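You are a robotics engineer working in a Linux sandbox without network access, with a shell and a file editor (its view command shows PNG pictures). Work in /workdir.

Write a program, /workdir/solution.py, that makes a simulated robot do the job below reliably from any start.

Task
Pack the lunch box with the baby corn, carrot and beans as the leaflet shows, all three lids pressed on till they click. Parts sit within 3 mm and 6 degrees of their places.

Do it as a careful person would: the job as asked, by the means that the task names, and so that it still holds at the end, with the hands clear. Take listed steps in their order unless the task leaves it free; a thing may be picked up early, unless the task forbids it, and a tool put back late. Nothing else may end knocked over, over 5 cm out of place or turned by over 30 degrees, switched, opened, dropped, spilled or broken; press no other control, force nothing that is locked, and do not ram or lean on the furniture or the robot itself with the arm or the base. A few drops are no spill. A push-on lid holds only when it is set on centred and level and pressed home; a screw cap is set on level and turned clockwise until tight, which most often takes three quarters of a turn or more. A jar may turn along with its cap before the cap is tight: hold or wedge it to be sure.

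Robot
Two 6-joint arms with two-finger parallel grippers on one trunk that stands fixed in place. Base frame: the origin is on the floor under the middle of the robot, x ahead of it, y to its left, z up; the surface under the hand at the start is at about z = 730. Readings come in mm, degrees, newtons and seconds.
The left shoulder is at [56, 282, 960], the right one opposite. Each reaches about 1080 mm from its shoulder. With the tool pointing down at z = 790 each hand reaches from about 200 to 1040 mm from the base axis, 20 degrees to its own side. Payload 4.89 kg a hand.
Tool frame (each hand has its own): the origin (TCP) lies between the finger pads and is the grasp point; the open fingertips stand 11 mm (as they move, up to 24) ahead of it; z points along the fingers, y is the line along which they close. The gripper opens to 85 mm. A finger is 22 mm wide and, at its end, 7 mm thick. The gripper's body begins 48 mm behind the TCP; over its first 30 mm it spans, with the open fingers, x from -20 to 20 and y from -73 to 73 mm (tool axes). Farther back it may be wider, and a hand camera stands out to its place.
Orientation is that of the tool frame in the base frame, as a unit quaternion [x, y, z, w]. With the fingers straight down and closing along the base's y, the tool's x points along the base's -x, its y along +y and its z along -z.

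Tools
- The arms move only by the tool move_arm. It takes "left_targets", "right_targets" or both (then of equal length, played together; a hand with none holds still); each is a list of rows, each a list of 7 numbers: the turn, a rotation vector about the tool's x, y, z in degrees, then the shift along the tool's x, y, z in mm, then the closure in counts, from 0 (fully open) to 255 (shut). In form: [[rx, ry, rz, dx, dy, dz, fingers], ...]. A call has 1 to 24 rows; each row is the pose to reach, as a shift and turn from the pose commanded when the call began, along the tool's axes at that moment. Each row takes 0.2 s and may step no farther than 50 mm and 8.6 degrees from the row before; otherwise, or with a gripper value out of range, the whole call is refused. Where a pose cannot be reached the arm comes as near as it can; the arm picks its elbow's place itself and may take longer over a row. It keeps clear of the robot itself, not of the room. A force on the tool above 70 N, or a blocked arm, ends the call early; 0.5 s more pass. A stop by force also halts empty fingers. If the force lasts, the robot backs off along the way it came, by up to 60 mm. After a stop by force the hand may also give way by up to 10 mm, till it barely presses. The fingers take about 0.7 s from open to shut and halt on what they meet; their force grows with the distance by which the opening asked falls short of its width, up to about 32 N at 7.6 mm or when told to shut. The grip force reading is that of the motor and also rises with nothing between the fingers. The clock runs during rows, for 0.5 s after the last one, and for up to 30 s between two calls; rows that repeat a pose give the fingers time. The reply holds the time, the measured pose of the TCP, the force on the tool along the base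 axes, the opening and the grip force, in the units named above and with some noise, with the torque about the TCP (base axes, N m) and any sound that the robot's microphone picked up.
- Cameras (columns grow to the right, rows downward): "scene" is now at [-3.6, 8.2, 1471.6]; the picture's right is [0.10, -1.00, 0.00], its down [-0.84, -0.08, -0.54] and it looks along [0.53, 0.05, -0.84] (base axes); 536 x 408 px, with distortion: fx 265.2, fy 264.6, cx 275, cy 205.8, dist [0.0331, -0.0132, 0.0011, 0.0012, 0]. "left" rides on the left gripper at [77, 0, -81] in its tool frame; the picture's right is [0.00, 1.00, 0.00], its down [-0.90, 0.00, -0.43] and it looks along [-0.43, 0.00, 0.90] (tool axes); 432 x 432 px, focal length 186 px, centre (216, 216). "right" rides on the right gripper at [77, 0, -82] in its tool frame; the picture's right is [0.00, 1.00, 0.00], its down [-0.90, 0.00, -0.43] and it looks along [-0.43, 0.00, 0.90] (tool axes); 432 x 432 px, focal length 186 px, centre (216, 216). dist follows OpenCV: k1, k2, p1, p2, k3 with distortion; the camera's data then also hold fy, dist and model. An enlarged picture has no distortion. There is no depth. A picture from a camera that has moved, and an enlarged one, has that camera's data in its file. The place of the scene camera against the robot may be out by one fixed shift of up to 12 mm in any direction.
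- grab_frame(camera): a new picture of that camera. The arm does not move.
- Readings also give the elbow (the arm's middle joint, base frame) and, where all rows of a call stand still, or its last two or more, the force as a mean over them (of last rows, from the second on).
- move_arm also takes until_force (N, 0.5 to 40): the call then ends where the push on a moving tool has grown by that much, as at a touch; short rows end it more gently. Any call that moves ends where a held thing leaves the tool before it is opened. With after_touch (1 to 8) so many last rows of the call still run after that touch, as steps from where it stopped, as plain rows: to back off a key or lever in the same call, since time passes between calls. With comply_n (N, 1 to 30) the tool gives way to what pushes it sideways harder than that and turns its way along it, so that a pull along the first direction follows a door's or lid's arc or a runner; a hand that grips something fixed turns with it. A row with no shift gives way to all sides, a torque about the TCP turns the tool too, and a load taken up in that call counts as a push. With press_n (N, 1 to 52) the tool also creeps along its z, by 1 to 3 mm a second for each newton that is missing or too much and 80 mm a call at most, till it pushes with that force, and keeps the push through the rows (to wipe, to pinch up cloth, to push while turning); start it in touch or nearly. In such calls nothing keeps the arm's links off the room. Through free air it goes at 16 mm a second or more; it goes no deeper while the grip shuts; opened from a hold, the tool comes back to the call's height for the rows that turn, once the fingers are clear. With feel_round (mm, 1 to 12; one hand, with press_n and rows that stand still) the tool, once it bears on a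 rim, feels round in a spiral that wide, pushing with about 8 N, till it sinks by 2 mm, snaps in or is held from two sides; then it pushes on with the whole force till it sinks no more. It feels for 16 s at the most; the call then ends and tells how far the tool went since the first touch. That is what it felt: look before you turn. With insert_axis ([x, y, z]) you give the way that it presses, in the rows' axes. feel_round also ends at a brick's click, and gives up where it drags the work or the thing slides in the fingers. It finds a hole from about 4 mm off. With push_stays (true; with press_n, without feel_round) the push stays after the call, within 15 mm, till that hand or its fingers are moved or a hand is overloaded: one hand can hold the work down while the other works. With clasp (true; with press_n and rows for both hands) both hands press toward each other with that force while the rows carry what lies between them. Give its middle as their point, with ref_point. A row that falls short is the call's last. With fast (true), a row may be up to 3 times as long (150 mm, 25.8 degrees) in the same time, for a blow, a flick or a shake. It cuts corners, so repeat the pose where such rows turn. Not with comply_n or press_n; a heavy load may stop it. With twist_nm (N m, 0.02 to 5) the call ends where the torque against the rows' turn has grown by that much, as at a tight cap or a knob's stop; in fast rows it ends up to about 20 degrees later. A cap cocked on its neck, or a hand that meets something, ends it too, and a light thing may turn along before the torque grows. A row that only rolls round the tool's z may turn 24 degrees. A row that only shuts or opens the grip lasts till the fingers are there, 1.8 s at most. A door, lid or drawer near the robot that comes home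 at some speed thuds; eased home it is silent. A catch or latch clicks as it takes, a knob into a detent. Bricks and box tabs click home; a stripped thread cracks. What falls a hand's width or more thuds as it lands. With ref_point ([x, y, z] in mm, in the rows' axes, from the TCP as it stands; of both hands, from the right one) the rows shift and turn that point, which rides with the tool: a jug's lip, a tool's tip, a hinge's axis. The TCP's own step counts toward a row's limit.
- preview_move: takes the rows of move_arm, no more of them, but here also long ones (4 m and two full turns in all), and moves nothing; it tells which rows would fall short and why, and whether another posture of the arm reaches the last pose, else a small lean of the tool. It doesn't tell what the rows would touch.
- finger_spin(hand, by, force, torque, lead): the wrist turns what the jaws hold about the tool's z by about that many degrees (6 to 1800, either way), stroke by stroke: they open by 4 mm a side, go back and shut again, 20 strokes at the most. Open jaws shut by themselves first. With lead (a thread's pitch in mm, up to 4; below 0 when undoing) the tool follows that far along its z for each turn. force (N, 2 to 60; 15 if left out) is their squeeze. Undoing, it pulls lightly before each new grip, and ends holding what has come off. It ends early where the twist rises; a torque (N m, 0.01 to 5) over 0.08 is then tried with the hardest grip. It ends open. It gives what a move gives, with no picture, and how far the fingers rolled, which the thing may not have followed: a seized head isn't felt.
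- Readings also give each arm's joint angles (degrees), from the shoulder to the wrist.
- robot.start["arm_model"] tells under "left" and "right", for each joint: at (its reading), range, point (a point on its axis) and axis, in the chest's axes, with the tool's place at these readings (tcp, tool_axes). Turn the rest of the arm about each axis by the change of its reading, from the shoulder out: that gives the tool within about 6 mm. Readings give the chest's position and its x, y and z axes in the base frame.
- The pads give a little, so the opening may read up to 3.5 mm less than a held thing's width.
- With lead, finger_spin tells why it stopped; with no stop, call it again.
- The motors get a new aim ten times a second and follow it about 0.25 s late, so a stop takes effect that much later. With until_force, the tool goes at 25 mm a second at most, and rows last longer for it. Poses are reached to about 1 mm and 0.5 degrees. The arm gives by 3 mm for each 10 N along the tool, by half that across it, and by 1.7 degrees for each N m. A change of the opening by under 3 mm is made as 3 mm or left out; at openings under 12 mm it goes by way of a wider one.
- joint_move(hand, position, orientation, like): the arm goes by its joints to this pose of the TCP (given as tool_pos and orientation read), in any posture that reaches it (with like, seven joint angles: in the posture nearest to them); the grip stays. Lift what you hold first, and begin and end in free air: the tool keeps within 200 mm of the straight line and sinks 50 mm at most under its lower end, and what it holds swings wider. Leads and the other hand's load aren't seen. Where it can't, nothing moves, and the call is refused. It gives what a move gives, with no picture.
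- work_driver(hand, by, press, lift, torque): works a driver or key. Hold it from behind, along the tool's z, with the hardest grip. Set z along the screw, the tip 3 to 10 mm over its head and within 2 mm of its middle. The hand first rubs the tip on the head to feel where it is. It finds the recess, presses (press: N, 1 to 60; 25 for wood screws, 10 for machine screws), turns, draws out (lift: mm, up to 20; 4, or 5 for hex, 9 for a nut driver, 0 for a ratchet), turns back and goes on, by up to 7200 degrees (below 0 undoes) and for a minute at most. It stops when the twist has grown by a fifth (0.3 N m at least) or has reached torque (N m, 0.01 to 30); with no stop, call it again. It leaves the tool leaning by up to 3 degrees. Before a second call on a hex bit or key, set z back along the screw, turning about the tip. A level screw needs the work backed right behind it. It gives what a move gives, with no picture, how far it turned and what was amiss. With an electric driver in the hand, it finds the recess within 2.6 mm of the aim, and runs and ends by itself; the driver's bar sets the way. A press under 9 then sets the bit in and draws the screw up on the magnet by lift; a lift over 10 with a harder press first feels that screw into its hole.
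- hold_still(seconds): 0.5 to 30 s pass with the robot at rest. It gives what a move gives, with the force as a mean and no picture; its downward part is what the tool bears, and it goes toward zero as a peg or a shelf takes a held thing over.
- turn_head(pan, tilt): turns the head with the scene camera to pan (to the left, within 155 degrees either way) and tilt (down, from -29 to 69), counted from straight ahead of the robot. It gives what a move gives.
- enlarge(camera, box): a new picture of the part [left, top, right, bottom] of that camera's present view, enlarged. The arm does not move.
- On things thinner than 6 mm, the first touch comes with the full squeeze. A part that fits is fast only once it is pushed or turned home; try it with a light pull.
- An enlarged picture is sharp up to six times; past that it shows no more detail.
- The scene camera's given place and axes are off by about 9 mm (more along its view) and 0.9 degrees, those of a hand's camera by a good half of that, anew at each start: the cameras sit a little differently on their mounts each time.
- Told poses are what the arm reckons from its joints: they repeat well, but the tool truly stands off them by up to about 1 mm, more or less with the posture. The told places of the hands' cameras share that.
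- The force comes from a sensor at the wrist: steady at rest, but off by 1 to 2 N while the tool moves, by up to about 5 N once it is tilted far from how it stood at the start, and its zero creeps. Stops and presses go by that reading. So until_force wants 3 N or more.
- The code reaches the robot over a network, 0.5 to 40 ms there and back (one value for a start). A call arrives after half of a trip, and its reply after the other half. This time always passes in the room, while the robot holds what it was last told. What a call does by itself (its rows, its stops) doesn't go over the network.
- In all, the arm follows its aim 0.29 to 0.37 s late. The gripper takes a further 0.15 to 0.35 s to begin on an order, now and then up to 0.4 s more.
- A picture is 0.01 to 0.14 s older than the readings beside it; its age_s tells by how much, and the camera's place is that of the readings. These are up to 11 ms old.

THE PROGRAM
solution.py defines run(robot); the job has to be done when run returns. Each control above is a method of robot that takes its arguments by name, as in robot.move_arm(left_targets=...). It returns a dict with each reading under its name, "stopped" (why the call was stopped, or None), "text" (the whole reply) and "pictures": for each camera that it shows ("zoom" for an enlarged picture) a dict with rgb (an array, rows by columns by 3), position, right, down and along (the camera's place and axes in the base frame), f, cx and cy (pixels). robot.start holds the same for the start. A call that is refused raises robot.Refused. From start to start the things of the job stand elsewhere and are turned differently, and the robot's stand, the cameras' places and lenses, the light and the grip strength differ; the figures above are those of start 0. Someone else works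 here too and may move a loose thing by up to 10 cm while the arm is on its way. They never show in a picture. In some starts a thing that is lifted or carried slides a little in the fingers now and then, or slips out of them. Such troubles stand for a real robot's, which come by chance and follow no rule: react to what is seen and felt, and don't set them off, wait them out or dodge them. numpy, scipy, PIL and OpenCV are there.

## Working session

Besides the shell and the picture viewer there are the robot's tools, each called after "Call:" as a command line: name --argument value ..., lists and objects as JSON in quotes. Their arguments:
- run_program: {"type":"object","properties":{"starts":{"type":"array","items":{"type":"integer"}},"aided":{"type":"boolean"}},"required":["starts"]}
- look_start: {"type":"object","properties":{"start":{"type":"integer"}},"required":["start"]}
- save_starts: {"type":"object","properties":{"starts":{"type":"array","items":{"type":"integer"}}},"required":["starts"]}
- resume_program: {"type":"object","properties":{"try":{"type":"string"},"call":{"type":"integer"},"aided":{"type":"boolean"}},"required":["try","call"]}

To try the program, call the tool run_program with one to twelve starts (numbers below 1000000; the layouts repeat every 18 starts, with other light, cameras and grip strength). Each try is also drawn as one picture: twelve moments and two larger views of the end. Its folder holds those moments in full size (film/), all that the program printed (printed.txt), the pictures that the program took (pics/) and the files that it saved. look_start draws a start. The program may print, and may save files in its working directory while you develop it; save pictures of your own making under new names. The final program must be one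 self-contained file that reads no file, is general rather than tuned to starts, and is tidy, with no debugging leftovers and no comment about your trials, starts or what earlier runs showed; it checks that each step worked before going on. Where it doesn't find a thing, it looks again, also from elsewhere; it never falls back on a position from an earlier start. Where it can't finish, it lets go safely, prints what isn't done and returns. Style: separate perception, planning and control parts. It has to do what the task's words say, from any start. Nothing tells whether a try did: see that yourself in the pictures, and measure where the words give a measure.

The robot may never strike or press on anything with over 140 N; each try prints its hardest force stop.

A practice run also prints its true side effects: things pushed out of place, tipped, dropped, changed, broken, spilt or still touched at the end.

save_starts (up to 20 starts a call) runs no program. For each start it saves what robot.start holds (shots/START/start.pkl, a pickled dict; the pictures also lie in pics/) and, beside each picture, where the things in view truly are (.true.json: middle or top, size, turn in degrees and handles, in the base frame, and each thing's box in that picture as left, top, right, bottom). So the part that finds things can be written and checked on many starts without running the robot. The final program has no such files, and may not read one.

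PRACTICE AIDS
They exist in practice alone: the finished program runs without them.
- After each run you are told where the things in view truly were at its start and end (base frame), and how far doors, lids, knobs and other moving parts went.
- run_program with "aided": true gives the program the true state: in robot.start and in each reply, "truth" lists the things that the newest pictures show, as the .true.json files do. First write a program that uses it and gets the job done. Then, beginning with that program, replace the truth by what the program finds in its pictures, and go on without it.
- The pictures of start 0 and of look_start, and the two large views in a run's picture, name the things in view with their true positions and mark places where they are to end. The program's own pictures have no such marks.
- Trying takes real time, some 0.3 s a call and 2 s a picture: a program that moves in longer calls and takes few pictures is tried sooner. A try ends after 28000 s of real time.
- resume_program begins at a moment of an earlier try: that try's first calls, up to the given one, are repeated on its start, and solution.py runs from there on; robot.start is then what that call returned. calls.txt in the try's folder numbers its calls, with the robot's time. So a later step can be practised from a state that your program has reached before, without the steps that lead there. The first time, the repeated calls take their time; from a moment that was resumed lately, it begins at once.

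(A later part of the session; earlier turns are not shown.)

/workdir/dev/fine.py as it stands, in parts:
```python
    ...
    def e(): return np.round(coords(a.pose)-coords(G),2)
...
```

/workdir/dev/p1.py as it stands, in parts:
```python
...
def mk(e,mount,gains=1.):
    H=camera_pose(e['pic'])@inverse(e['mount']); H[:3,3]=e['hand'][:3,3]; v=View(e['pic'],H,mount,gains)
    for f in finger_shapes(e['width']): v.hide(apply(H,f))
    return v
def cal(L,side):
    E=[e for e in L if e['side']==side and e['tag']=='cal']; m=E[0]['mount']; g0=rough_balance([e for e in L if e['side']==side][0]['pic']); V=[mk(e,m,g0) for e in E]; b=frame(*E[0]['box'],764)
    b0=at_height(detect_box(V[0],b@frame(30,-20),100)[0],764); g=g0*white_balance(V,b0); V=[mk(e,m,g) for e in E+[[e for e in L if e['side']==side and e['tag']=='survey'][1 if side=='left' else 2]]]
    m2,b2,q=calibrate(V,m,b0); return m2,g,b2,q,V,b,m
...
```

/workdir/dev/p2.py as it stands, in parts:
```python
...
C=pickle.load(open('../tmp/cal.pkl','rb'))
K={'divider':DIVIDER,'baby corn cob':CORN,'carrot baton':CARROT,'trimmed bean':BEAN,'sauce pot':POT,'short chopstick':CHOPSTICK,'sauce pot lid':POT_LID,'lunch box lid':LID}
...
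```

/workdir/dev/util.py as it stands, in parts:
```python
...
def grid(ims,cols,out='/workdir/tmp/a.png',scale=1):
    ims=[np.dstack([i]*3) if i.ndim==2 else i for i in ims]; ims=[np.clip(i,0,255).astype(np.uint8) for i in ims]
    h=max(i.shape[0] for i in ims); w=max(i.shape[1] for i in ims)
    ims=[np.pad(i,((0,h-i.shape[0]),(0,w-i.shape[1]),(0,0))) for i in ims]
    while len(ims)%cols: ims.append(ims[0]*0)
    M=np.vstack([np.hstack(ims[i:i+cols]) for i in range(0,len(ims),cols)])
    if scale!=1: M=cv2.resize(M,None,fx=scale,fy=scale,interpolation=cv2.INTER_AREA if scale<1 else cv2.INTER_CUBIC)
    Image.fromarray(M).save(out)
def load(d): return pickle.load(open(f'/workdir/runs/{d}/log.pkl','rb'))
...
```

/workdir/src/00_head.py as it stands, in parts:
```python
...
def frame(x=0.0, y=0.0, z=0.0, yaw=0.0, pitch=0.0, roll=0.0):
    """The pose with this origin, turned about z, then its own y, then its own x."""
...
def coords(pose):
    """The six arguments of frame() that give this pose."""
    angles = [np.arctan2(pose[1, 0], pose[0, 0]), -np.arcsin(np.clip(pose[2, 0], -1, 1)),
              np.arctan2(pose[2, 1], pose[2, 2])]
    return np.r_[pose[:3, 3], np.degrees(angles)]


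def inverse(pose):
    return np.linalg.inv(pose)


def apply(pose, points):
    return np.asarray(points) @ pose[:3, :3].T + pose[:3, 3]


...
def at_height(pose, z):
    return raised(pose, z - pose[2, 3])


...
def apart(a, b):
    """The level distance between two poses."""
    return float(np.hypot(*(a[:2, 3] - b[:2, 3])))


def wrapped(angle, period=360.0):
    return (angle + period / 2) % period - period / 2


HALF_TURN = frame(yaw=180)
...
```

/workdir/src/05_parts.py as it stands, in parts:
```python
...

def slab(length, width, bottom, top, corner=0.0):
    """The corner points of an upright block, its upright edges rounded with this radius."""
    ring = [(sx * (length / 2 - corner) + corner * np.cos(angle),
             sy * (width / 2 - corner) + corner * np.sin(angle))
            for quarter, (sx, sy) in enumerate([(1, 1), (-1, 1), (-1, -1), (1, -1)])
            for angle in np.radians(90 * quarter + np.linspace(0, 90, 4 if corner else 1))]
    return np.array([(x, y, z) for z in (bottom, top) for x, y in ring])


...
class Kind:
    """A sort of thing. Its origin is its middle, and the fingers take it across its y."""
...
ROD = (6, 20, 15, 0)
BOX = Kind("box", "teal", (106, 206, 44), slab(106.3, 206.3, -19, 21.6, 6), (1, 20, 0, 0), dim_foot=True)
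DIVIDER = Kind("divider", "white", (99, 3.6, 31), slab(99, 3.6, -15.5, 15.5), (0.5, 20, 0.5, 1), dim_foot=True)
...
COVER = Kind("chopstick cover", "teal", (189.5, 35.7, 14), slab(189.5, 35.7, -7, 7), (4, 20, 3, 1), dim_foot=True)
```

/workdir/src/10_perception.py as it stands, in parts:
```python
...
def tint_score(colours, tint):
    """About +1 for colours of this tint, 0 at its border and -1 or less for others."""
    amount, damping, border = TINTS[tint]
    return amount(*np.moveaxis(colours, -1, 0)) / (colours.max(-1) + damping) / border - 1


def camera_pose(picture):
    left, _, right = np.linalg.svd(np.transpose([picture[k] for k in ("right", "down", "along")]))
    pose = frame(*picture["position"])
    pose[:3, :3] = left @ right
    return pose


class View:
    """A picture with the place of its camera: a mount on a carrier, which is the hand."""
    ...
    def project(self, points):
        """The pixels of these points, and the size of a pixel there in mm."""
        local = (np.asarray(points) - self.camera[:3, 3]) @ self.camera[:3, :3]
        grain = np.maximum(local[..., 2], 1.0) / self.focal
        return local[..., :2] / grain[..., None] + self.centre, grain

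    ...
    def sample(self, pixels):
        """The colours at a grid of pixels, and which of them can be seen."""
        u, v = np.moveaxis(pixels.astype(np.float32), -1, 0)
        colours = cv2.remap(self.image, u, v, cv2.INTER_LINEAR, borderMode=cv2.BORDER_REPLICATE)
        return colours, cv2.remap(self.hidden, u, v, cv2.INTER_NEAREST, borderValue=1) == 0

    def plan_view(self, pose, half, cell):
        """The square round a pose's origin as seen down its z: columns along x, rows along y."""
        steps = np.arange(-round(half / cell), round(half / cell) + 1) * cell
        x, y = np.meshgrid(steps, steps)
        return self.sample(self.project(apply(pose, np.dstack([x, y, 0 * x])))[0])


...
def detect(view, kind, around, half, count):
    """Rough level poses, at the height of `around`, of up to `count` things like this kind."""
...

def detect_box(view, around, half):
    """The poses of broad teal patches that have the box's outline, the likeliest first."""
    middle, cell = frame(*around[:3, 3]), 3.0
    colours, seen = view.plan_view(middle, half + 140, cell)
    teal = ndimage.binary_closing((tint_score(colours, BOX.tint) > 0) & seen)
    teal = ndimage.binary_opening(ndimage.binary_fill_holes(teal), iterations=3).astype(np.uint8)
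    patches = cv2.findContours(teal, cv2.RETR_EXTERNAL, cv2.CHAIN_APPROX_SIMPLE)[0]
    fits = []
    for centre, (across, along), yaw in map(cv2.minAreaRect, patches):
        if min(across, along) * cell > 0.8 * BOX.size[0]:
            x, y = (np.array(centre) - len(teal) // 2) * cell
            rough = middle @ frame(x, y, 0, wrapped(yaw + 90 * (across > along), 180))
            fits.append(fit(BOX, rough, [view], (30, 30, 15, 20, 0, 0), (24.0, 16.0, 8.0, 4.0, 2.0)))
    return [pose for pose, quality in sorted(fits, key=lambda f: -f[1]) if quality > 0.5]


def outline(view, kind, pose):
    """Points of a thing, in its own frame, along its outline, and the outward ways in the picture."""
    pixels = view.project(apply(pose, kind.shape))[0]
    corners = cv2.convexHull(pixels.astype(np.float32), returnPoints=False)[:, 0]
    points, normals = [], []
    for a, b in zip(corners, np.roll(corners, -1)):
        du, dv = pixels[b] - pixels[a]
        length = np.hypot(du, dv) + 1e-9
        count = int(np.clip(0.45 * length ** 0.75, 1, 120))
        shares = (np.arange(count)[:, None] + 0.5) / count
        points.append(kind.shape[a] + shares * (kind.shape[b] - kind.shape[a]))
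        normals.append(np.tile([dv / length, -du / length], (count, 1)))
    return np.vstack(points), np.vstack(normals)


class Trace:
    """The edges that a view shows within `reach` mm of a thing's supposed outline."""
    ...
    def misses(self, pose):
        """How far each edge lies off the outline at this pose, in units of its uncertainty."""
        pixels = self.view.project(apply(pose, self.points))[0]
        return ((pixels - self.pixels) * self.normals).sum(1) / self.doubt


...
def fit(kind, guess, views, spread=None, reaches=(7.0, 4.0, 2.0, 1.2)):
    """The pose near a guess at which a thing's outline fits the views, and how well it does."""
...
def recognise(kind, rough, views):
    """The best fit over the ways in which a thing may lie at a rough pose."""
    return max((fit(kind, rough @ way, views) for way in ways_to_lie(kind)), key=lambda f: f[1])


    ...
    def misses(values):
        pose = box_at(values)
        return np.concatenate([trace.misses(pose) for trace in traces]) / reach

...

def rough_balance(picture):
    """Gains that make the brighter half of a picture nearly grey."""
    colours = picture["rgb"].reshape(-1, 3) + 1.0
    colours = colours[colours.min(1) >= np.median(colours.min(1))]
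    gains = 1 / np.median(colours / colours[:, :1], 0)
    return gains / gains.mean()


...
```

View /workdir/tmp/a.png

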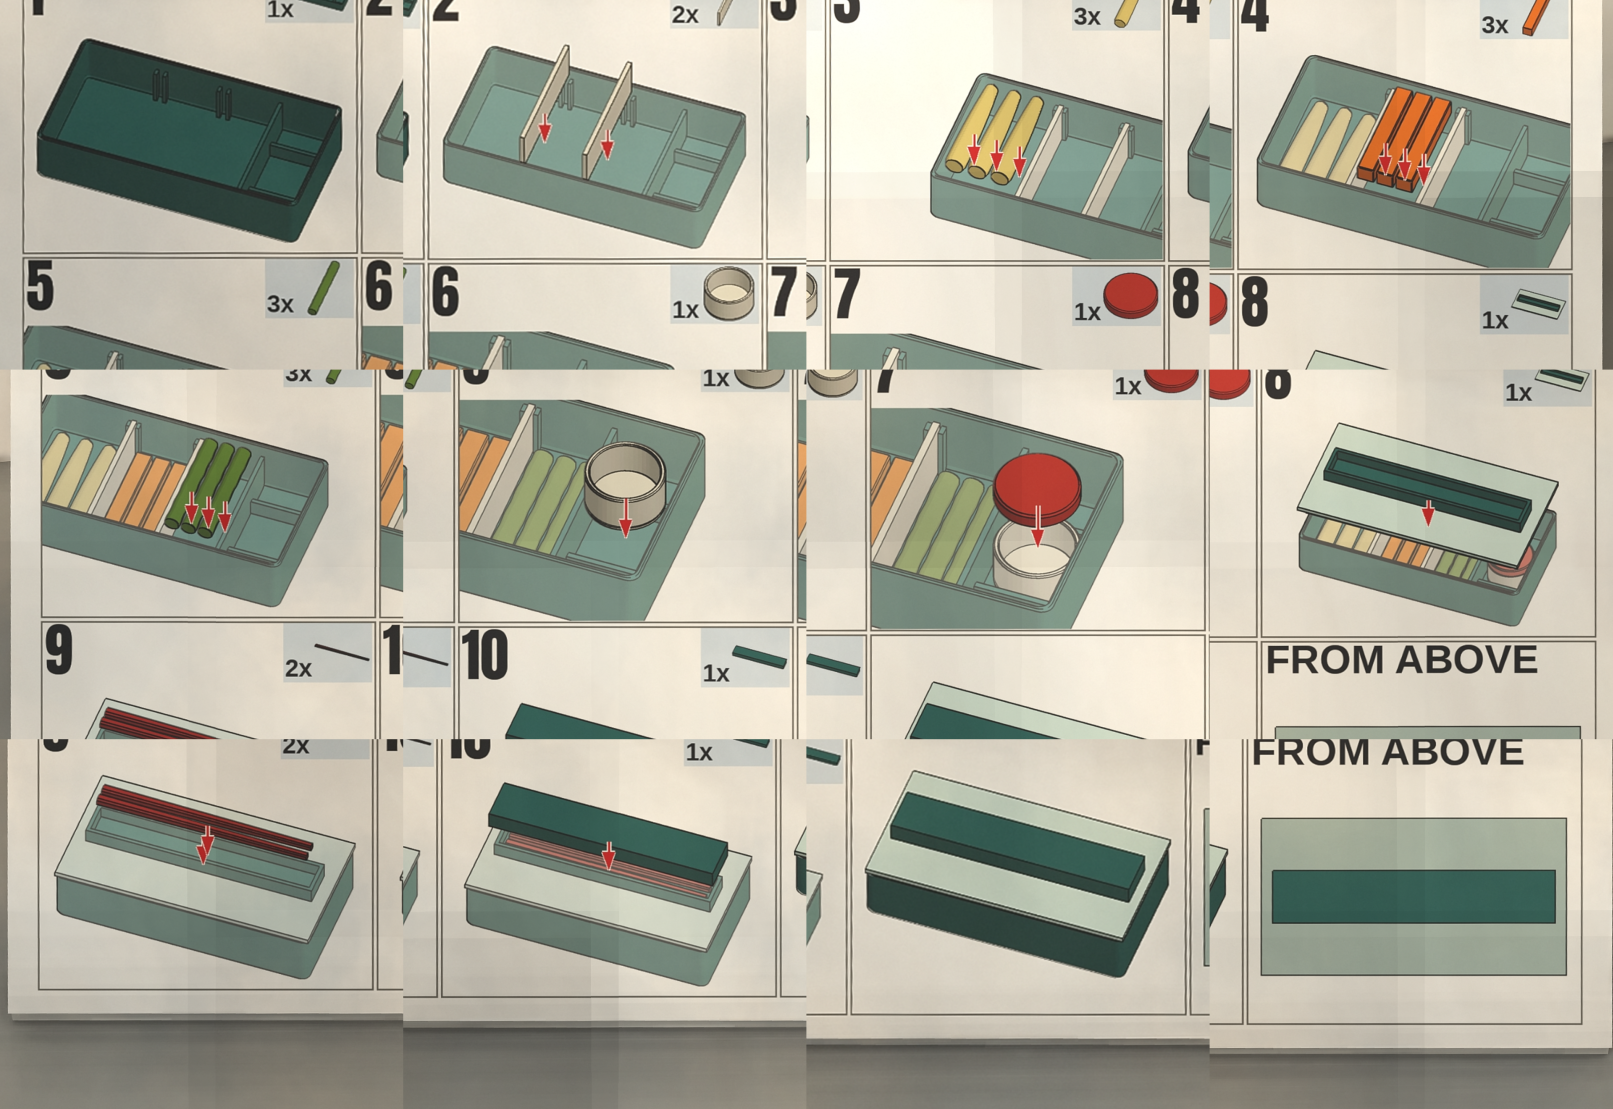

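View /workdir/runs/013_start4/film.png

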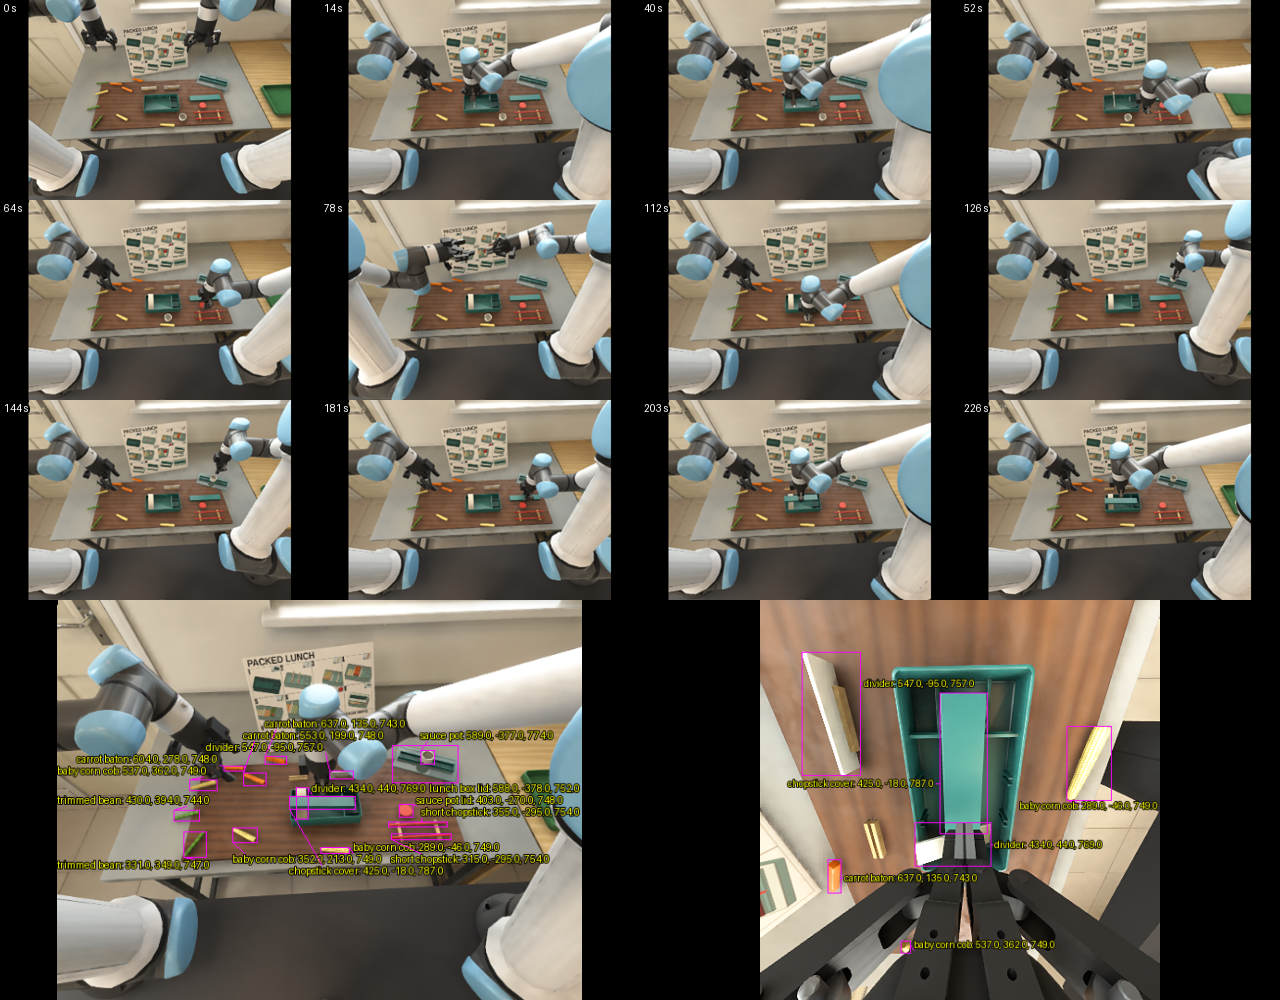

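```bash
cd /workdir && df -h . | tail -1 && python - <<'E'
s=open('src/10_perception.py').read()
new='''def face_box(views, box):
    """The box's pose, turned so that the wall before the pot's pocket lies on its -y side."""
    def ridge(view, pose):
        x, y = np.meshgrid(np.arange(-40.0, 40.0), PARTITION_Y + np.array([-3, 0, 3]))
        colours, seen = view.sample(view.project(apply(pose, np.dstack([x, y, 0 * x + 12])))[0])
        before, top, behind = np.log(colours.sum(-1) + 30)
        return np.clip(np.minimum(top - before, top - behind), 0, 0.2) @ seen.all(0)

    return max(box, box @ HALF_TURN, key=lambda pose: sum(ridge(view, pose) for view in views))


def find_board(views, box):
    """The wooden board on which the box stands."""
    top, cell = at_height(box, BOARD_Z), 2.0
    plans = [view.plan_view(top, 600, cell) for view in views]
    wood = sum(np.clip(tint_score(colours, "wood"), -0.3, 0.3) * seen for colours, seen in plans) > 0
    wood = ndimage.binary_opening(ndimage.median_filter(wood, 5), np.ones((13, 13)))
    labels = ndimage.label(wood)[0]
    round_box = labels[240:360, 240:360]
    cells = np.argwhere(labels.T == np.bincount(round_box[round_box > 0], minlength=1).argmax())
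    centre, sides, yaw = cv2.minAreaRect(cells.astype(np.float32))
    x, y = (np.array(centre) - len(wood) // 2) * cell
    thickness = BOARD_Z - TABLE_Z
    return Block(top @ frame(x, y, -thickness / 2, yaw), (*np.multiply(sides, cell), thickness))


def rough_balance('''
s=s.replace('def rough_balance(',new)
open('src/10_perception.py','w').write(s)
s=open('src/05_parts.py').read()
s=s.replace('''def slab(''','''TABLE_Z, BOARD_Z = 730.0, 742.0
FULL_OPENING = 85.2
PARTITION_Y = -54.5


@dataclass(eq=False)
class Block:
    pose: np.ndarray
    size: tuple


def slab(''',1)
open('src/05_parts.py','w').write(s)
E
cat > dev/p6.py <<'E'
from p2 import *
ims=[]
for s in (1,6,7,11,12,17):
    L=load(f'014_start{s}'); box=frame(*L[0]['box'],764)
    for side in('left','right'):
        V=[mk(e,*C[s,side]) for e in L if e['tag']=='cal' and e['side']==side]
        print(s,side,[round(coords(face_box([v],box@HALF_TURN))[3]) for v in V],round(coords(face_box(V,box@HALF_TURN))[3]))
    E=[e for e in L if e['tag']=='survey']; V=[mk(e,*C[s,e['side']]) for e in E if e['pic']['f']>200]
    t=time.time(); b=find_board(V,box); print(' board',np.round(coords(inverse(box)@b.pose)[:4],1),np.round(b.size,1),round(time.time()-t,1))
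    for v in V:
        im=np.clip(v.image,0,255).astype(np.uint8).copy(); px=v.project(apply(b.pose,slab(*b.size[:2],6,6)[:4]))[0]; cv2.polylines(im,[px.astype(np.int32)],True,(255,0,255),1); ims.append(im)
grid(ims,6,scale=.62)
E
cd dev && python p6.py
```

```text
/dev/vda        252G  2.0G   80G   3% /
1 left [0, 0, 0, 0, 0, 0] 0
1 right [0, 0, 0, 0, 0, 0] 0
 board [ 36.    3.  -28.   89.5] [800.7 354.2  12. ] 0.2
6 left [0, 0, 0, 0, 180, 0] 0
6 right [0, 0, 0, 0, 0, 0] 0
 board [ 30.   3. -28.  90.] [798. 336.  12.] 0.2
7 left [0, 0, 0, 0, 180, 0] 0
7 right [0, 0, 0, 0, 0, 0] 0
 board [ 25.   2. -28.   0.] [342. 796.  12.] 0.2
11 left [0, 0, 0, 0, 180, 0] 0
11 right [0, 0, 0, 0, 0, 0] 0
 board [ 30.  11. -28.  90.] [818. 336.  12.] 0.2
12 left [0, 0, 0, 0, 0, 0] 0
12 right [0, 0, 0, 0, 0, 0] 0
 board [ 29.  12. -28.  90.] [820. 334.  12.] 0.2
17 left [0, 0, 0, 0, 0, 0] 0
17 right [0, 0, 0, 0, 0, 0] 0
 board [ 18.   0. -28.  90.] [796. 356.  12.] 0.2
```

View /workdir/tmp/a.png

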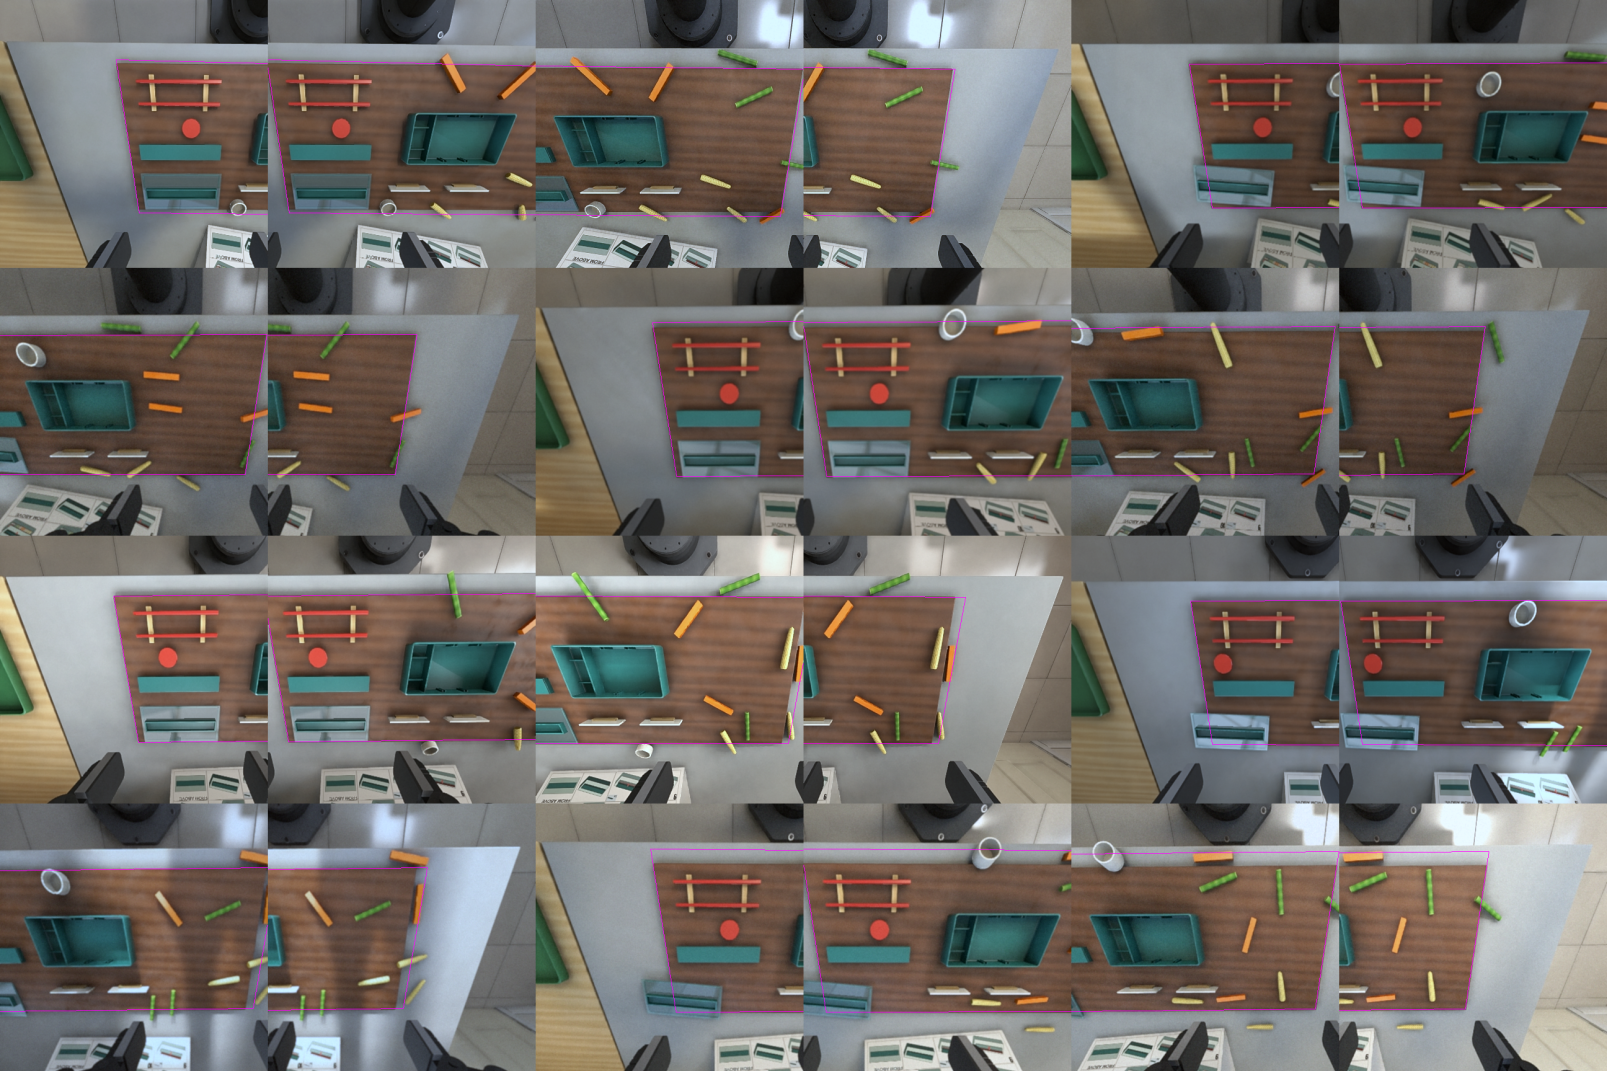

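```bash
cd /workdir && python - <<'E'
s=open('src/10_perception.py').read()
a=s.index('def find_board'); b=s.index('def rough_balance')
s=s[:a]+s[b:]
a=s.index('def detect_box'); b=s.index('def outline')
s=s[:a]+'''def detect_broad(views, kind, around, half):
    """The poses of broad patches with the tint and outline of this kind, the likeliest first."""
    middle, cell = frame(*around[:3, 3]), 3.0
    plans = [view.plan_view(middle, half + kind.size[1] * 0.7, cell) for view in views]
    mask = sum(np.clip(tint_score(colours, kind.tint), -0.3, 0.3) * seen for colours, seen in plans) > 0
    mask = ndimage.binary_opening(ndimage.binary_fill_holes(ndimage.binary_closing(mask)), iterations=4)
    patches = cv2.findContours(mask.astype(np.uint8), cv2.RETR_EXTERNAL, cv2.CHAIN_APPROX_SIMPLE)[0]
    fits = []
    for centre, (across, along), yaw in map(cv2.minAreaRect, patches):
        if min(across, along) * cell > 0.8 * kind.size[0]:
            x, y = (np.array(centre) - len(mask) // 2) * cell
            rough = middle @ frame(x, y, 0, wrapped(yaw + 90 * (across > along), 180))
            fits.append(fit(kind, rough, views, (30, 30, *kind.spread), (24.0, 16.0, 8.0, 4.0, 2.0)))
    return [pose for pose, quality in sorted(fits, key=lambda f: -f[1]) if quality > 0.4]


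'''+s[b:]
open('src/10_perception.py','w').write(s)
s=open('src/05_parts.py').read()
s=s.replace('''BOX = Kind("box", "teal", (106, 206, 44), slab(106.3, 206.3, -19, 21.6, 6), (1, 20, 0, 0)''','''BOARD = Kind("board", "wood", (336, 796, 12), slab(336, 796, 6, 6), (0, 20, 0, 0))
BOX = Kind("box", "teal", (106, 206, 44), slab(106.3, 206.3, -19, 21.6, 6), (15, 20, 0, 0)''')
open('src/05_parts.py','w').write(s)
s=open('dev/p1.py').read().replace('detect_box(V[0],','detect_broad(V[:1],BOX,'); open('dev/p1.py','w').write(s)
E
cat > dev/p6.py <<'E'
from p2 import *
import dataclasses
np.set_printoptions(precision=2,suppress=True,linewidth=200)
for s in (1,6,7,11,12,17):
    L=load(f'014_start{s}'); box=frame(*L[0]['box'],764)
    E=[e for e in L if e['tag']=='survey']; V=[mk(e,*C[s,e['side']]) for e in E if e['pic']['f']>200]
    t=time.time(); b=detect_broad(V,BOARD,at_height(box,736),200)[0]; print(s,' board',np.round(coords(inverse(box)@b)[:4],1),round(time.time()-t,1),fit(BOARD,b,V)[1])
    T=[Trace(v,BOARD,b,4) for v in V]; P=np.vstack([t.points for t in T]); M=np.concatenate([-t.misses(b)*t.doubt*t.view.project(apply(b,t.points))[1] for t in T])
    print('   sides',[round(float(np.median(M[abs(P[:,i]-x)<.01])),1) for i,x in((0,168),(0,-168),(1,398),(1,-398))])
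    truth={(e['thing']['name'],tuple(e['thing']['centre'])):e['thing'] for e in L if 'thing' in e}.values()
    t0=time.time()
    for k in list(K.values())+[COVER]:
        F=[]
        for v in V:
            for d in detect(v,k,frame(b[0,3],v.camera[1,3],742+k.size[2]/2),330,5):
                l=abs(inverse(b)@d)[:2,3]-[168,398]
                if l.max()<110: F.append(recognise(k,d,[v]))
        F.sort(key=lambda f:-f[1]); U=[]
        for p,q in F:
            if all(apart(p,u)>20 for u,_ in U): U.append((p,q))
        tt=[t for t in truth if K[t['name']] is k]
        print('   ',k.name,len(tt),[(round(q,2),int(min([apart(p,frame(*t['centre'])) for t in tt]+[999]))) for p,q in U if q>.25])
    print(time.time()-t0)
E
cd dev && python p6.py | sed 's/np.float64//g'
```

```text
1  board [ 28.7   0.3 -28.   -0. ] 0.2 0.7941176470588235
   sides [1.5, 0.3, 0.5, 0.4]
    divider 2 [((1.0), 1), ((1.0), 2), ((0.57), 364), ((0.52), 346), ((0.5), 361), ((0.5), 316), ((0.44), 79), ((0.38), 293), ((0.35), 355), ((0.33), 278), ((0.28), 304), ((0.28), 294)]
    baby corn 3 [((1.0), 3), ((1.0), 1), ((1.0), 1), ((0.95), 210)]
    carrot 3 [((1.0), 1), ((1.0), 1), ((1.0), 0)]
    bean 3 [((1.0), 0), ((1.0), 1), ((1.0), 1), ((0.82), 205)]
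    sauce pot 1 [((1.0), 1), ((1.0), 245), ((0.67), 150), ((0.64), 231), ((0.64), 482), ((0.61), 199), ((0.53), 395), ((0.5), 250)]
    chopstick 2 [((1.0), 0), ((0.98), 1)]
    sauce pot lid 1 [((1.0), 1)]
    box lid 1 [((1.0), 106), ((0.92), 8), ((0.61), 357), ((0.57), 337), ((0.37), 387), ((0.34), 228)]
    chopstick cover 0 [((1.0), 999), ((0.9), 999), ((0.55), 999), ((0.36), 999), ((0.27), 999)]
17.127912282943726
6  board [ 29.2   0.2 -28.    0. ] 0.2 0.8208955223880597
   sides [0.9, 0.2, 0.6, 0.5]
    divider 2 [((1.0), 2), ((1.0), 2), ((0.96), 150), ((0.7), 289), ((0.67), 178), ((0.67), 356), ((0.65), 365), ((0.6), 77), ((0.44), 332), ((0.42), 292), ((0.33), 78), ((0.33), 371)]
    baby corn 3 [((1.0), 1), ((0.94), 7), ((0.91), 1), ((0.63), 312)]
    carrot 3 [((1.0), 0), ((1.0), 0), ((1.0), 3)]
    bean 3 [((1.0), 1), ((1.0), 1), ((0.97), 5), ((0.68), 25)]
    sauce pot 1 [((1.0), 0), ((0.78), 109), ((0.68), 140), ((0.67), 214), ((0.64), 70), ((0.61), 147), ((0.58), 286), ((0.58), 315), ((0.47), 264), ((0.44), 245)]
    chopstick 2 [((1.0), 0), ((0.98), 0)]
    sauce pot lid 1 [((1.0), 0)]
    box lid 1 [((1.0), 106), ((1.0), 1), ((0.5), 339), ((0.45), 266), ((0.37), 293), ((0.32), 435), ((0.3), 336)]
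    chopstick cover 0 [((1.0), 999), ((0.55), 999), ((0.51), 999), ((0.44), 999), ((0.34), 999)]
16.094578504562378
7  board [ 28.8   0.4 -28.    0. ] 0.2 0.7450980392156863
   sides [1.0, 0.2, 0.7, 0.6]
    divider 2 [((1.0), 3), ((1.0), 3), ((0.62), 295), ((0.61), 99), ((0.56), 366), ((0.53), 363), ((0.52), 351), ((0.38), 277), ((0.35), 363), ((0.3), 316), ((0.28), 315), ((0.26), 289)]
    baby corn 3 [((0.94), 223), ((0.91), 63), ((0.84), 3), ((0.81), 1), ((0.76), 3), ((0.47), 25)]
    carrot 3 [((1.0), 1), ((1.0), 0), ((0.87), 4)]
    bean 3 [((1.0), 0), ((1.0), 3), ((0.96), 0)]
    sauce pot 1 [((1.0), 0), ((0.67), 280), ((0.58), 164), ((0.58), 125), ((0.58), 490), ((0.57), 251), ((0.56), 130), ((0.5), 520), ((0.47), 261), ((0.47), 119), ((0.28), 52)]
    chopstick 2 [((0.96), 0), ((0.94), 0)]
    sauce pot lid 1 [((1.0), 1), ((0.34), 81)]
    box lid 1 [((1.0), 105), ((1.0), 1), ((0.54), 338), ((0.42), 225), ((0.36), 388), ((0.31), 259)]
    chopstick cover 0 [((1.0), 999), ((0.68), 999), ((0.55), 999), ((0.42), 999), ((0.38), 999)]
15.660205841064453
11  board [ 29.   -0.2 -28.    0. ] 0.1 0.8405797101449275
   sides [1.4, 0.4, 0.9, 0.5]
    divider 2 [((1.0), 2), ((1.0), 1), ((0.78), 102), ((0.76), 75), ((0.6), 383), ((0.55), 264), ((0.52), 86), ((0.36), 331), ((0.35), 345), ((0.33), 347), ((0.33), 84), ((0.29), 370), ((0.28), 85)]
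    baby corn 3 [((1.0), 0), ((0.97), 7), ((0.97), 70), ((0.94), 1), ((0.87), 217), ((0.83), 641)]
    carrot 3 [((1.0), 0), ((1.0), 0), ((1.0), 1)]
    bean 3 [((1.0), 0), ((1.0), 1), ((1.0), 2)]
    sauce pot 1 [((1.0), 6), ((0.72), 190), ((0.64), 259), ((0.61), 224), ((0.5), 451)]
    chopstick 2 [((1.0), 0), ((1.0), 0)]
    sauce pot lid 1 [((1.0), 1), ((0.33), 76)]
    box lid 1 [((1.0), 105), ((0.63), 43), ((0.62), 337), ((0.38), 388), ((0.33), 230), ((0.33), 329), ((0.29), 258), ((0.26), 290)]
    chopstick cover 0 [((1.0), 999), ((0.9), 999), ((0.49), 999), ((0.37), 999), ((0.31), 999)]
14.868998050689697
12  board [ 29.4  -0.2 -28.    0. ] 0.1 0.7352941176470589
   sides [1.0, 0.3, 0.6, 0.8]
    divider 2 [((1.0), 3), ((1.0), 4), ((0.75), 268), ((0.67), 22), ((0.6), 70), ((0.59), 348), ((0.47), 378), ((0.4), 378), ((0.33), 124)]
    baby corn 3 [((1.0), 8), ((0.94), 4), ((0.92), 148), ((0.72), 2), ((0.59), 213)]
    carrot 3 [((1.0), 3), ((1.0), 3), ((0.58), 21)]
    bean 3 [((1.0), 2), ((0.97), 1), ((0.83), 2)]
    sauce pot 1 [((1.0), 319), ((1.0), 1), ((0.67), 89), ((0.67), 160), ((0.67), 124), ((0.44), 50)]
    chopstick 2 [((1.0), 0), ((0.96), 0)]
    sauce pot lid 1 [((1.0), 1), ((0.36), 112), ((0.26), 150)]
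    box lid 1 [((1.0), 2), ((0.95), 135), ((0.51), 364), ((0.37), 288), ((0.34), 450)]
    chopstick cover 0 [((1.0), 999), ((0.57), 999), ((0.49), 999), ((0.38), 999), ((0.35), 999)]
14.093366384506226
17  board [ 29.2   0.3 -28.    0. ] 0.1 0.7941176470588235
   sides [0.9, 0.2, 0.4, 0.5]
    divider 2 [((1.0), 3), ((1.0), 2), ((0.73), 408), ((0.67), 76), ((0.62), 363), ((0.59), 294), ((0.35), 333), ((0.33), 300)]
    baby corn 3 [((1.0), 7), ((0.95), 211), ((0.89), 268), ((0.88), 0), ((0.88), 0)]
    carrot 3 [((1.0), 0), ((1.0), 0), ((1.0), 2)]
    bean 3 [((1.0), 1), ((1.0), 0), ((1.0), 2)]
    sauce pot 1 [((1.0), 3), ((0.78), 197), ((0.67), 119), ((0.61), 160), ((0.61), 206), ((0.42), 202)]
    chopstick 2 [((0.98), 0), ((0.89), 0)]
    sauce pot lid 1 [((1.0), 0)]
    box lid 1 [((1.0), 157), ((0.97), 4), ((0.52), 431), ((0.39), 317), ((0.37), 485), ((0.29), 344)]
    chopstick cover 0 [((1.0), 999), ((0.82), 999), ((0.56), 999), ((0.55), 999), ((0.42), 999), ((0.35), 999)]
15.21081829071045
```

```bash
cd /workdir && python - <<'E'
import pickle
L=pickle.load(open('runs/013_start4/log.pkl','rb'))
for e in L[:2]: print(e['tag'],list(e['rep'].keys()), e['rep']['text'][:600], {k:v for k,v in e['pic'].items() if k!='rgb'})
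s=pickle.load(open('shots/6/start.pkl','rb')); print(s.keys()); print({k:v for k,v in s['pictures']['scene'].items() if k!='rgb'})
for i in range(18):
    s=pickle.load(open(f'shots/{i}/start.pkl','rb')); print(i,s['left_tool_pos'],s['right_tool_pos'],s['left_orientation'],s['right_orientation'],s.get('head pan, tilt'))
E
```

```text
pot ['stopped', 'text', 'taken', 'truth'] taken {'position': array([ 422. , -175.5,  907.9]), 'right': array([-1.    ,  0.0014, -0.0056]), 'down': array([-0.0012,  0.9019,  0.432 ]), 'along': array([ 0.0056,  0.432 , -0.9019]), 'f': 185.5, 'cx': 216.0, 'cy': 216.0, 'age_s': 0.024}
pot ['stopped', 'text', '2.16 times; it has an f, cx and cy of its own', 'truth'] 2.16 times; it has an f, cx and cy of its own {'position': array([ 422. , -175.5,  907.9]), 'right': array([-1.    ,  0.0014, -0.0056]), 'down': array([-0.0012,  0.9019,  0.432 ]), 'along': array([ 0.0056,  0.432 , -0.9019]), 'f': 400.7, 'cx': 216.0, 'cy': 77.8, 'age_s': 0.034}
dict_keys(['stopped', 'text', 'clock', 'left_tool_pos', 'left_orientation', 'left_ft_force', 'left_torque', 'left_gripper_width', 'left_gripper_force', 'left_joint angles', 'left_elbow', 'right_tool_pos', 'right_orientation', 'right_ft_force', 'right_torque', 'right_gripper_width', 'right_gripper_force', 'right_joint angles', 'right_elbow', 'chest position', 'chest axes', 'head pan, tilt', 'pictures', 'arm_model'])
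{'position': array([  -1.7,   -8.5, 1473.7]), 'right': array([-0.1007, -0.9949,  0.    ]), 'down': array([-0.8259,  0.0836, -0.5576]), 'along': array([ 0.5547, -0.0562, -0.8301]), 'f': 226.4, 'cx': 275.0, 'cy': 205.8, 'fy': 225.9, 'dist': array([ 0.0331, -0.0132,  0.0011,  0.0012,  0.    ]), 'model': 'radial', 'age_s': 0.019}
0 [530.2, 273.3, 1022.6] [570.2, -263.2, 1073.9] [0.003, 1.0, -0.001, 0.0] [0.0, 1.0, 0.0, 0.0] [5.6, 57.5]
1 [549.5, 110.7, 1087.3] [620.3, -392.1, 1059.0] [0.0, 1.0, 0.0, 0.0] [-0.001, 1.0, 0.001, 0.0] [-7.4, 55.3]
2 [550.4, 109.7, 1038.7] [495.6, -262.3, 1086.8] [0.001, 1.0, 0.001, 0.001] [0.0, 1.0, 0.0, 0.0] [-5.4, 55.7]
3 [602.0, 231.7, 1093.8] [657.4, -187.2, 1034.1] [0.0, 1.0, 0.0, 0.0] [0.0, 1.0, 0.0, 0.0] [2.7, 48.7]
4 [597.8, 251.4, 1028.9] [521.8, -202.2, 1054.3] [0.0, 1.0, -0.001, 0.0] [-0.001, 1.0, -0.001, -0.001] [-3.2, 56.8]
5 [509.6, 234.1, 1094.3] [630.0, -283.6, 1077.1] [-0.001, 1.0, 0.0, 0.0] [0.0, 1.0, 0.0, 0.0] [-2.4, 49.2]
6 [594.4, 183.1, 1077.6] [567.9, -321.3, 1019.4] [0.0, 1.0, 0.0, 0.0] [0.0, 1.0, 0.0, 0.0] [-5.8, 56.1]
7 [546.8, 245.4, 1031.8] [566.2, -225.5, 998.7] [0.0, 1.0, 0.0, 0.0] [0.0, 1.0, 0.0, 0.0] [2.3, 58.5]
8 [624.9, 344.1, 1020.8] [533.4, -172.2, 997.6] [-0.001, 1.0, 0.0, 0.0] [0.0, 1.0, 0.0, 0.0] [1.0, 43.0]
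9 [498.2, 340.8, 1077.4] [544.4, -133.1, 1080.4] [-0.001, 1.0, 0.0, -0.001] [0.0, 1.0, 0.0, 0.0] [9.7, 54.6]
10 [509.7, 420.4, 1084.8] [559.6, -32.4, 986.1] [-0.001, 1.0, 0.0, 0.001] [0.0, 1.0, 0.0, 0.0] [11.5, 54.4]
11 [597.9, 420.0, 1071.1] [528.9, -185.2, 1081.4] [0.0, 1.0, 0.0, 0.0] [0.001, 1.0, 0.0, 0.0] [0.9, 51.5]
12 [567.8, 379.8, 1085.9] [643.6, -167.0, 1060.0] [0.0, 1.0, 0.0, 0.0] [0.001, 1.0, 0.0, 0.0] [2.1, 39.1]
13 [596.5, 371.3, 1051.9] [600.4, -147.7, 1009.1] [0.0, 1.0, 0.0, 0.0] [0.0, 1.0, 0.001, 0.0] [5.3, 54.2]
14 [615.1, 170.3, 1088.1] [686.4, -372.7, 1057.6] [-0.002, 1.0, -0.005, -0.001] [-0.001, 1.0, -0.001, 0.0] [-4.4, 50.9]
15 [500.5, 252.3, 1062.1] [587.2, -194.9, 1075.5] [0.0, 1.0, 0.0, 0.0] [0.0, 1.0, 0.0, 0.0] [0.6, 52.4]
16 [607.1, 192.2, 1054.4] [573.3, -241.5, 1059.1] [0.0, 1.0, 0.0, 0.0] [0.0, 1.0, 0.0, 0.0] [-5.4, 53.3]
17 [625.9, 151.9, 1065.4] [604.2, -363.6, 1054.1] [0.0, 1.0, 0.0, 0.0] [0.0, 1.0, -0.002, 0.001] [-6.7, 50.0]
```

```bash
cd /workdir/dev && cat > p7.py <<'E'
from p1 import *
for i in range(18):
    s=pickle.load(open(f'../shots/{i}/start.pkl','rb')); o=[]
    for c in('scene','left','right'):
        p=s['pictures'][c]; v=View(p,camera_pose(p),frame(),rough_balance(p))
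        o.append([np.round(coords(b)[:4]).astype(int).tolist()+[round(float(fit(BOX,b,[v],reaches=(2,))[1]),2)] for b in detect_broad([v],BOX,frame(600,0,764),450)])
    print(i,o)
E
python p7.py
```

```text
0 [[[461, -11, 759, 1, 1.0]], [[463, -15, 779, 0, 1.0]], [[470, -20, 763, 0, 1.0]]]
1 [[[527, -68, 768, -1, 1.0]], [[533, -70, 763, 0, 1.0]], [[529, -74, 768, 0, 1.0]]]
2 [[[487, -133, 763, 1, 1.0]], [[472, -114, 764, 0, 1.0]], [[468, -123, 768, 0, 1.0]]]
3 [[[602, 23, 755, 0, 1.0]], [[618, 36, 756, -1, 1.0]], [[619, 28, 776, 0, 1.0]]]
4 [[[440, -19, 769, 0, 1.0]], [[418, 6, 764, 0, 0.47]], [[419, -14, 768, 0, 1.0]]]
5 [[[604, -38, 760, -1, 1.0]], [[622, -18, 765, 0, 1.0]], [[623, -18, 773, 0, 1.0]]]
6 [[[474, -49, 765, -1, 1.0]], [[485, -58, 743, 0, 0.86]], [[475, -73, 765, 0, 1.0]]]
7 [[[421, -20, 757, 0, 1.0]], [[425, -23, 763, 0, 1.0]], [[417, -18, 772, 0, 1.0]]]
8 [[[583, -18, 769, -1, 1.0], [1101, -533, 772, -89, 0.59]], [], [[569, -22, 762, 1, 1.0]]]
9 [[[466, 84, 762, 0, 1.0]], [[469, 83, 773, 0, 1.0]], [[474, 76, 763, 0, 1.0]]]
10 [[[467, 69, 768, -1, 1.0]], [[470, 83, 769, 0, 0.98]], [[471, 85, 763, 0, 1.0]]]
11 [[[561, 37, 763, 0, 1.0]], [[569, 35, 770, 0, 1.0]], [[565, 26, 758, 0, 1.0]]]
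12 [[[624, 14, 762, 0, 1.0]], [[628, 39, 755, 1, 0.98]], [[629, 33, 765, 0, 1.0], [770, -298, 746, -2, 0.48]]]
13 [[[516, 32, 764, 1, 1.0]], [[516, 44, 773, 0, 0.68]], [[523, 30, 770, 0, 1.0]]]
14 [[[569, -59, 757, 0, 1.0]], [[576, -64, 765, 1, 1.0]], [[573, -67, 774, 0, 1.0]]]
15 [[[565, 27, 763, 0, 1.0]], [[568, 16, 766, 0, 1.0]], [[569, 32, 763, 0, 1.0]]]
16 [[[531, -34, 762, 1, 1.0]], [[523, -30, 771, 1, 1.0]], [[511, -18, 771, 0, 1.0]]]
17 [[[598, -64, 759, 0, 1.0]], [[623, -70, 758, 0, 1.0]], [[626, -60, 764, 1, 1.0], [774, -439, 738, -5, 0.56]]]
```

```bash
cd /workdir && ls -la src && python - <<'E'
s=open('src/05_parts.py').read()
print(s[:700])
E
```

```text
total 36
drwxr-xr-x 2 agent agent  4096 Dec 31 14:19 .
drwxr-xr-x 9 agent agent  4096 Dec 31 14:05 ..
-rw-r--r-- 1 agent agent  2107 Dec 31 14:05 00_head.py
-rw-r--r-- 1 agent agent  3075 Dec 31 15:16 05_parts.py
-rw-r--r-- 1 agent agent 15270 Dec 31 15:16 10_perception.py
-rw-r--r-- 1 agent agent  3374 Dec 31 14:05 30_control.py
# ------------------------------------------------------------------- the parts and their places

TABLE_Z, BOARD_Z = 730.0, 742.0
FULL_OPENING = 85.2
PARTITION_Y = -54.5


@dataclass(eq=False)
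class Block:
    pose: np.ndarray
    size: tuple


def slab(length, width, bottom, top, corner=0.0):
    """The corner points of an upright block, its upright edges rounded with this radius."""
    ring = [(sx * (length / 2 - corner) + corner * np.cos(angle),
             sy * (width / 2 - corner) + corner * np.sin(angle))
            for quarter, (sx, sy) in enumerate([(1, 1), (-1, 1), (-1, -1), (1, -1)])
            for angle in np.radians(90 * quarter + np.linspace(0, 90, 4 if corner else 1))]
    
```

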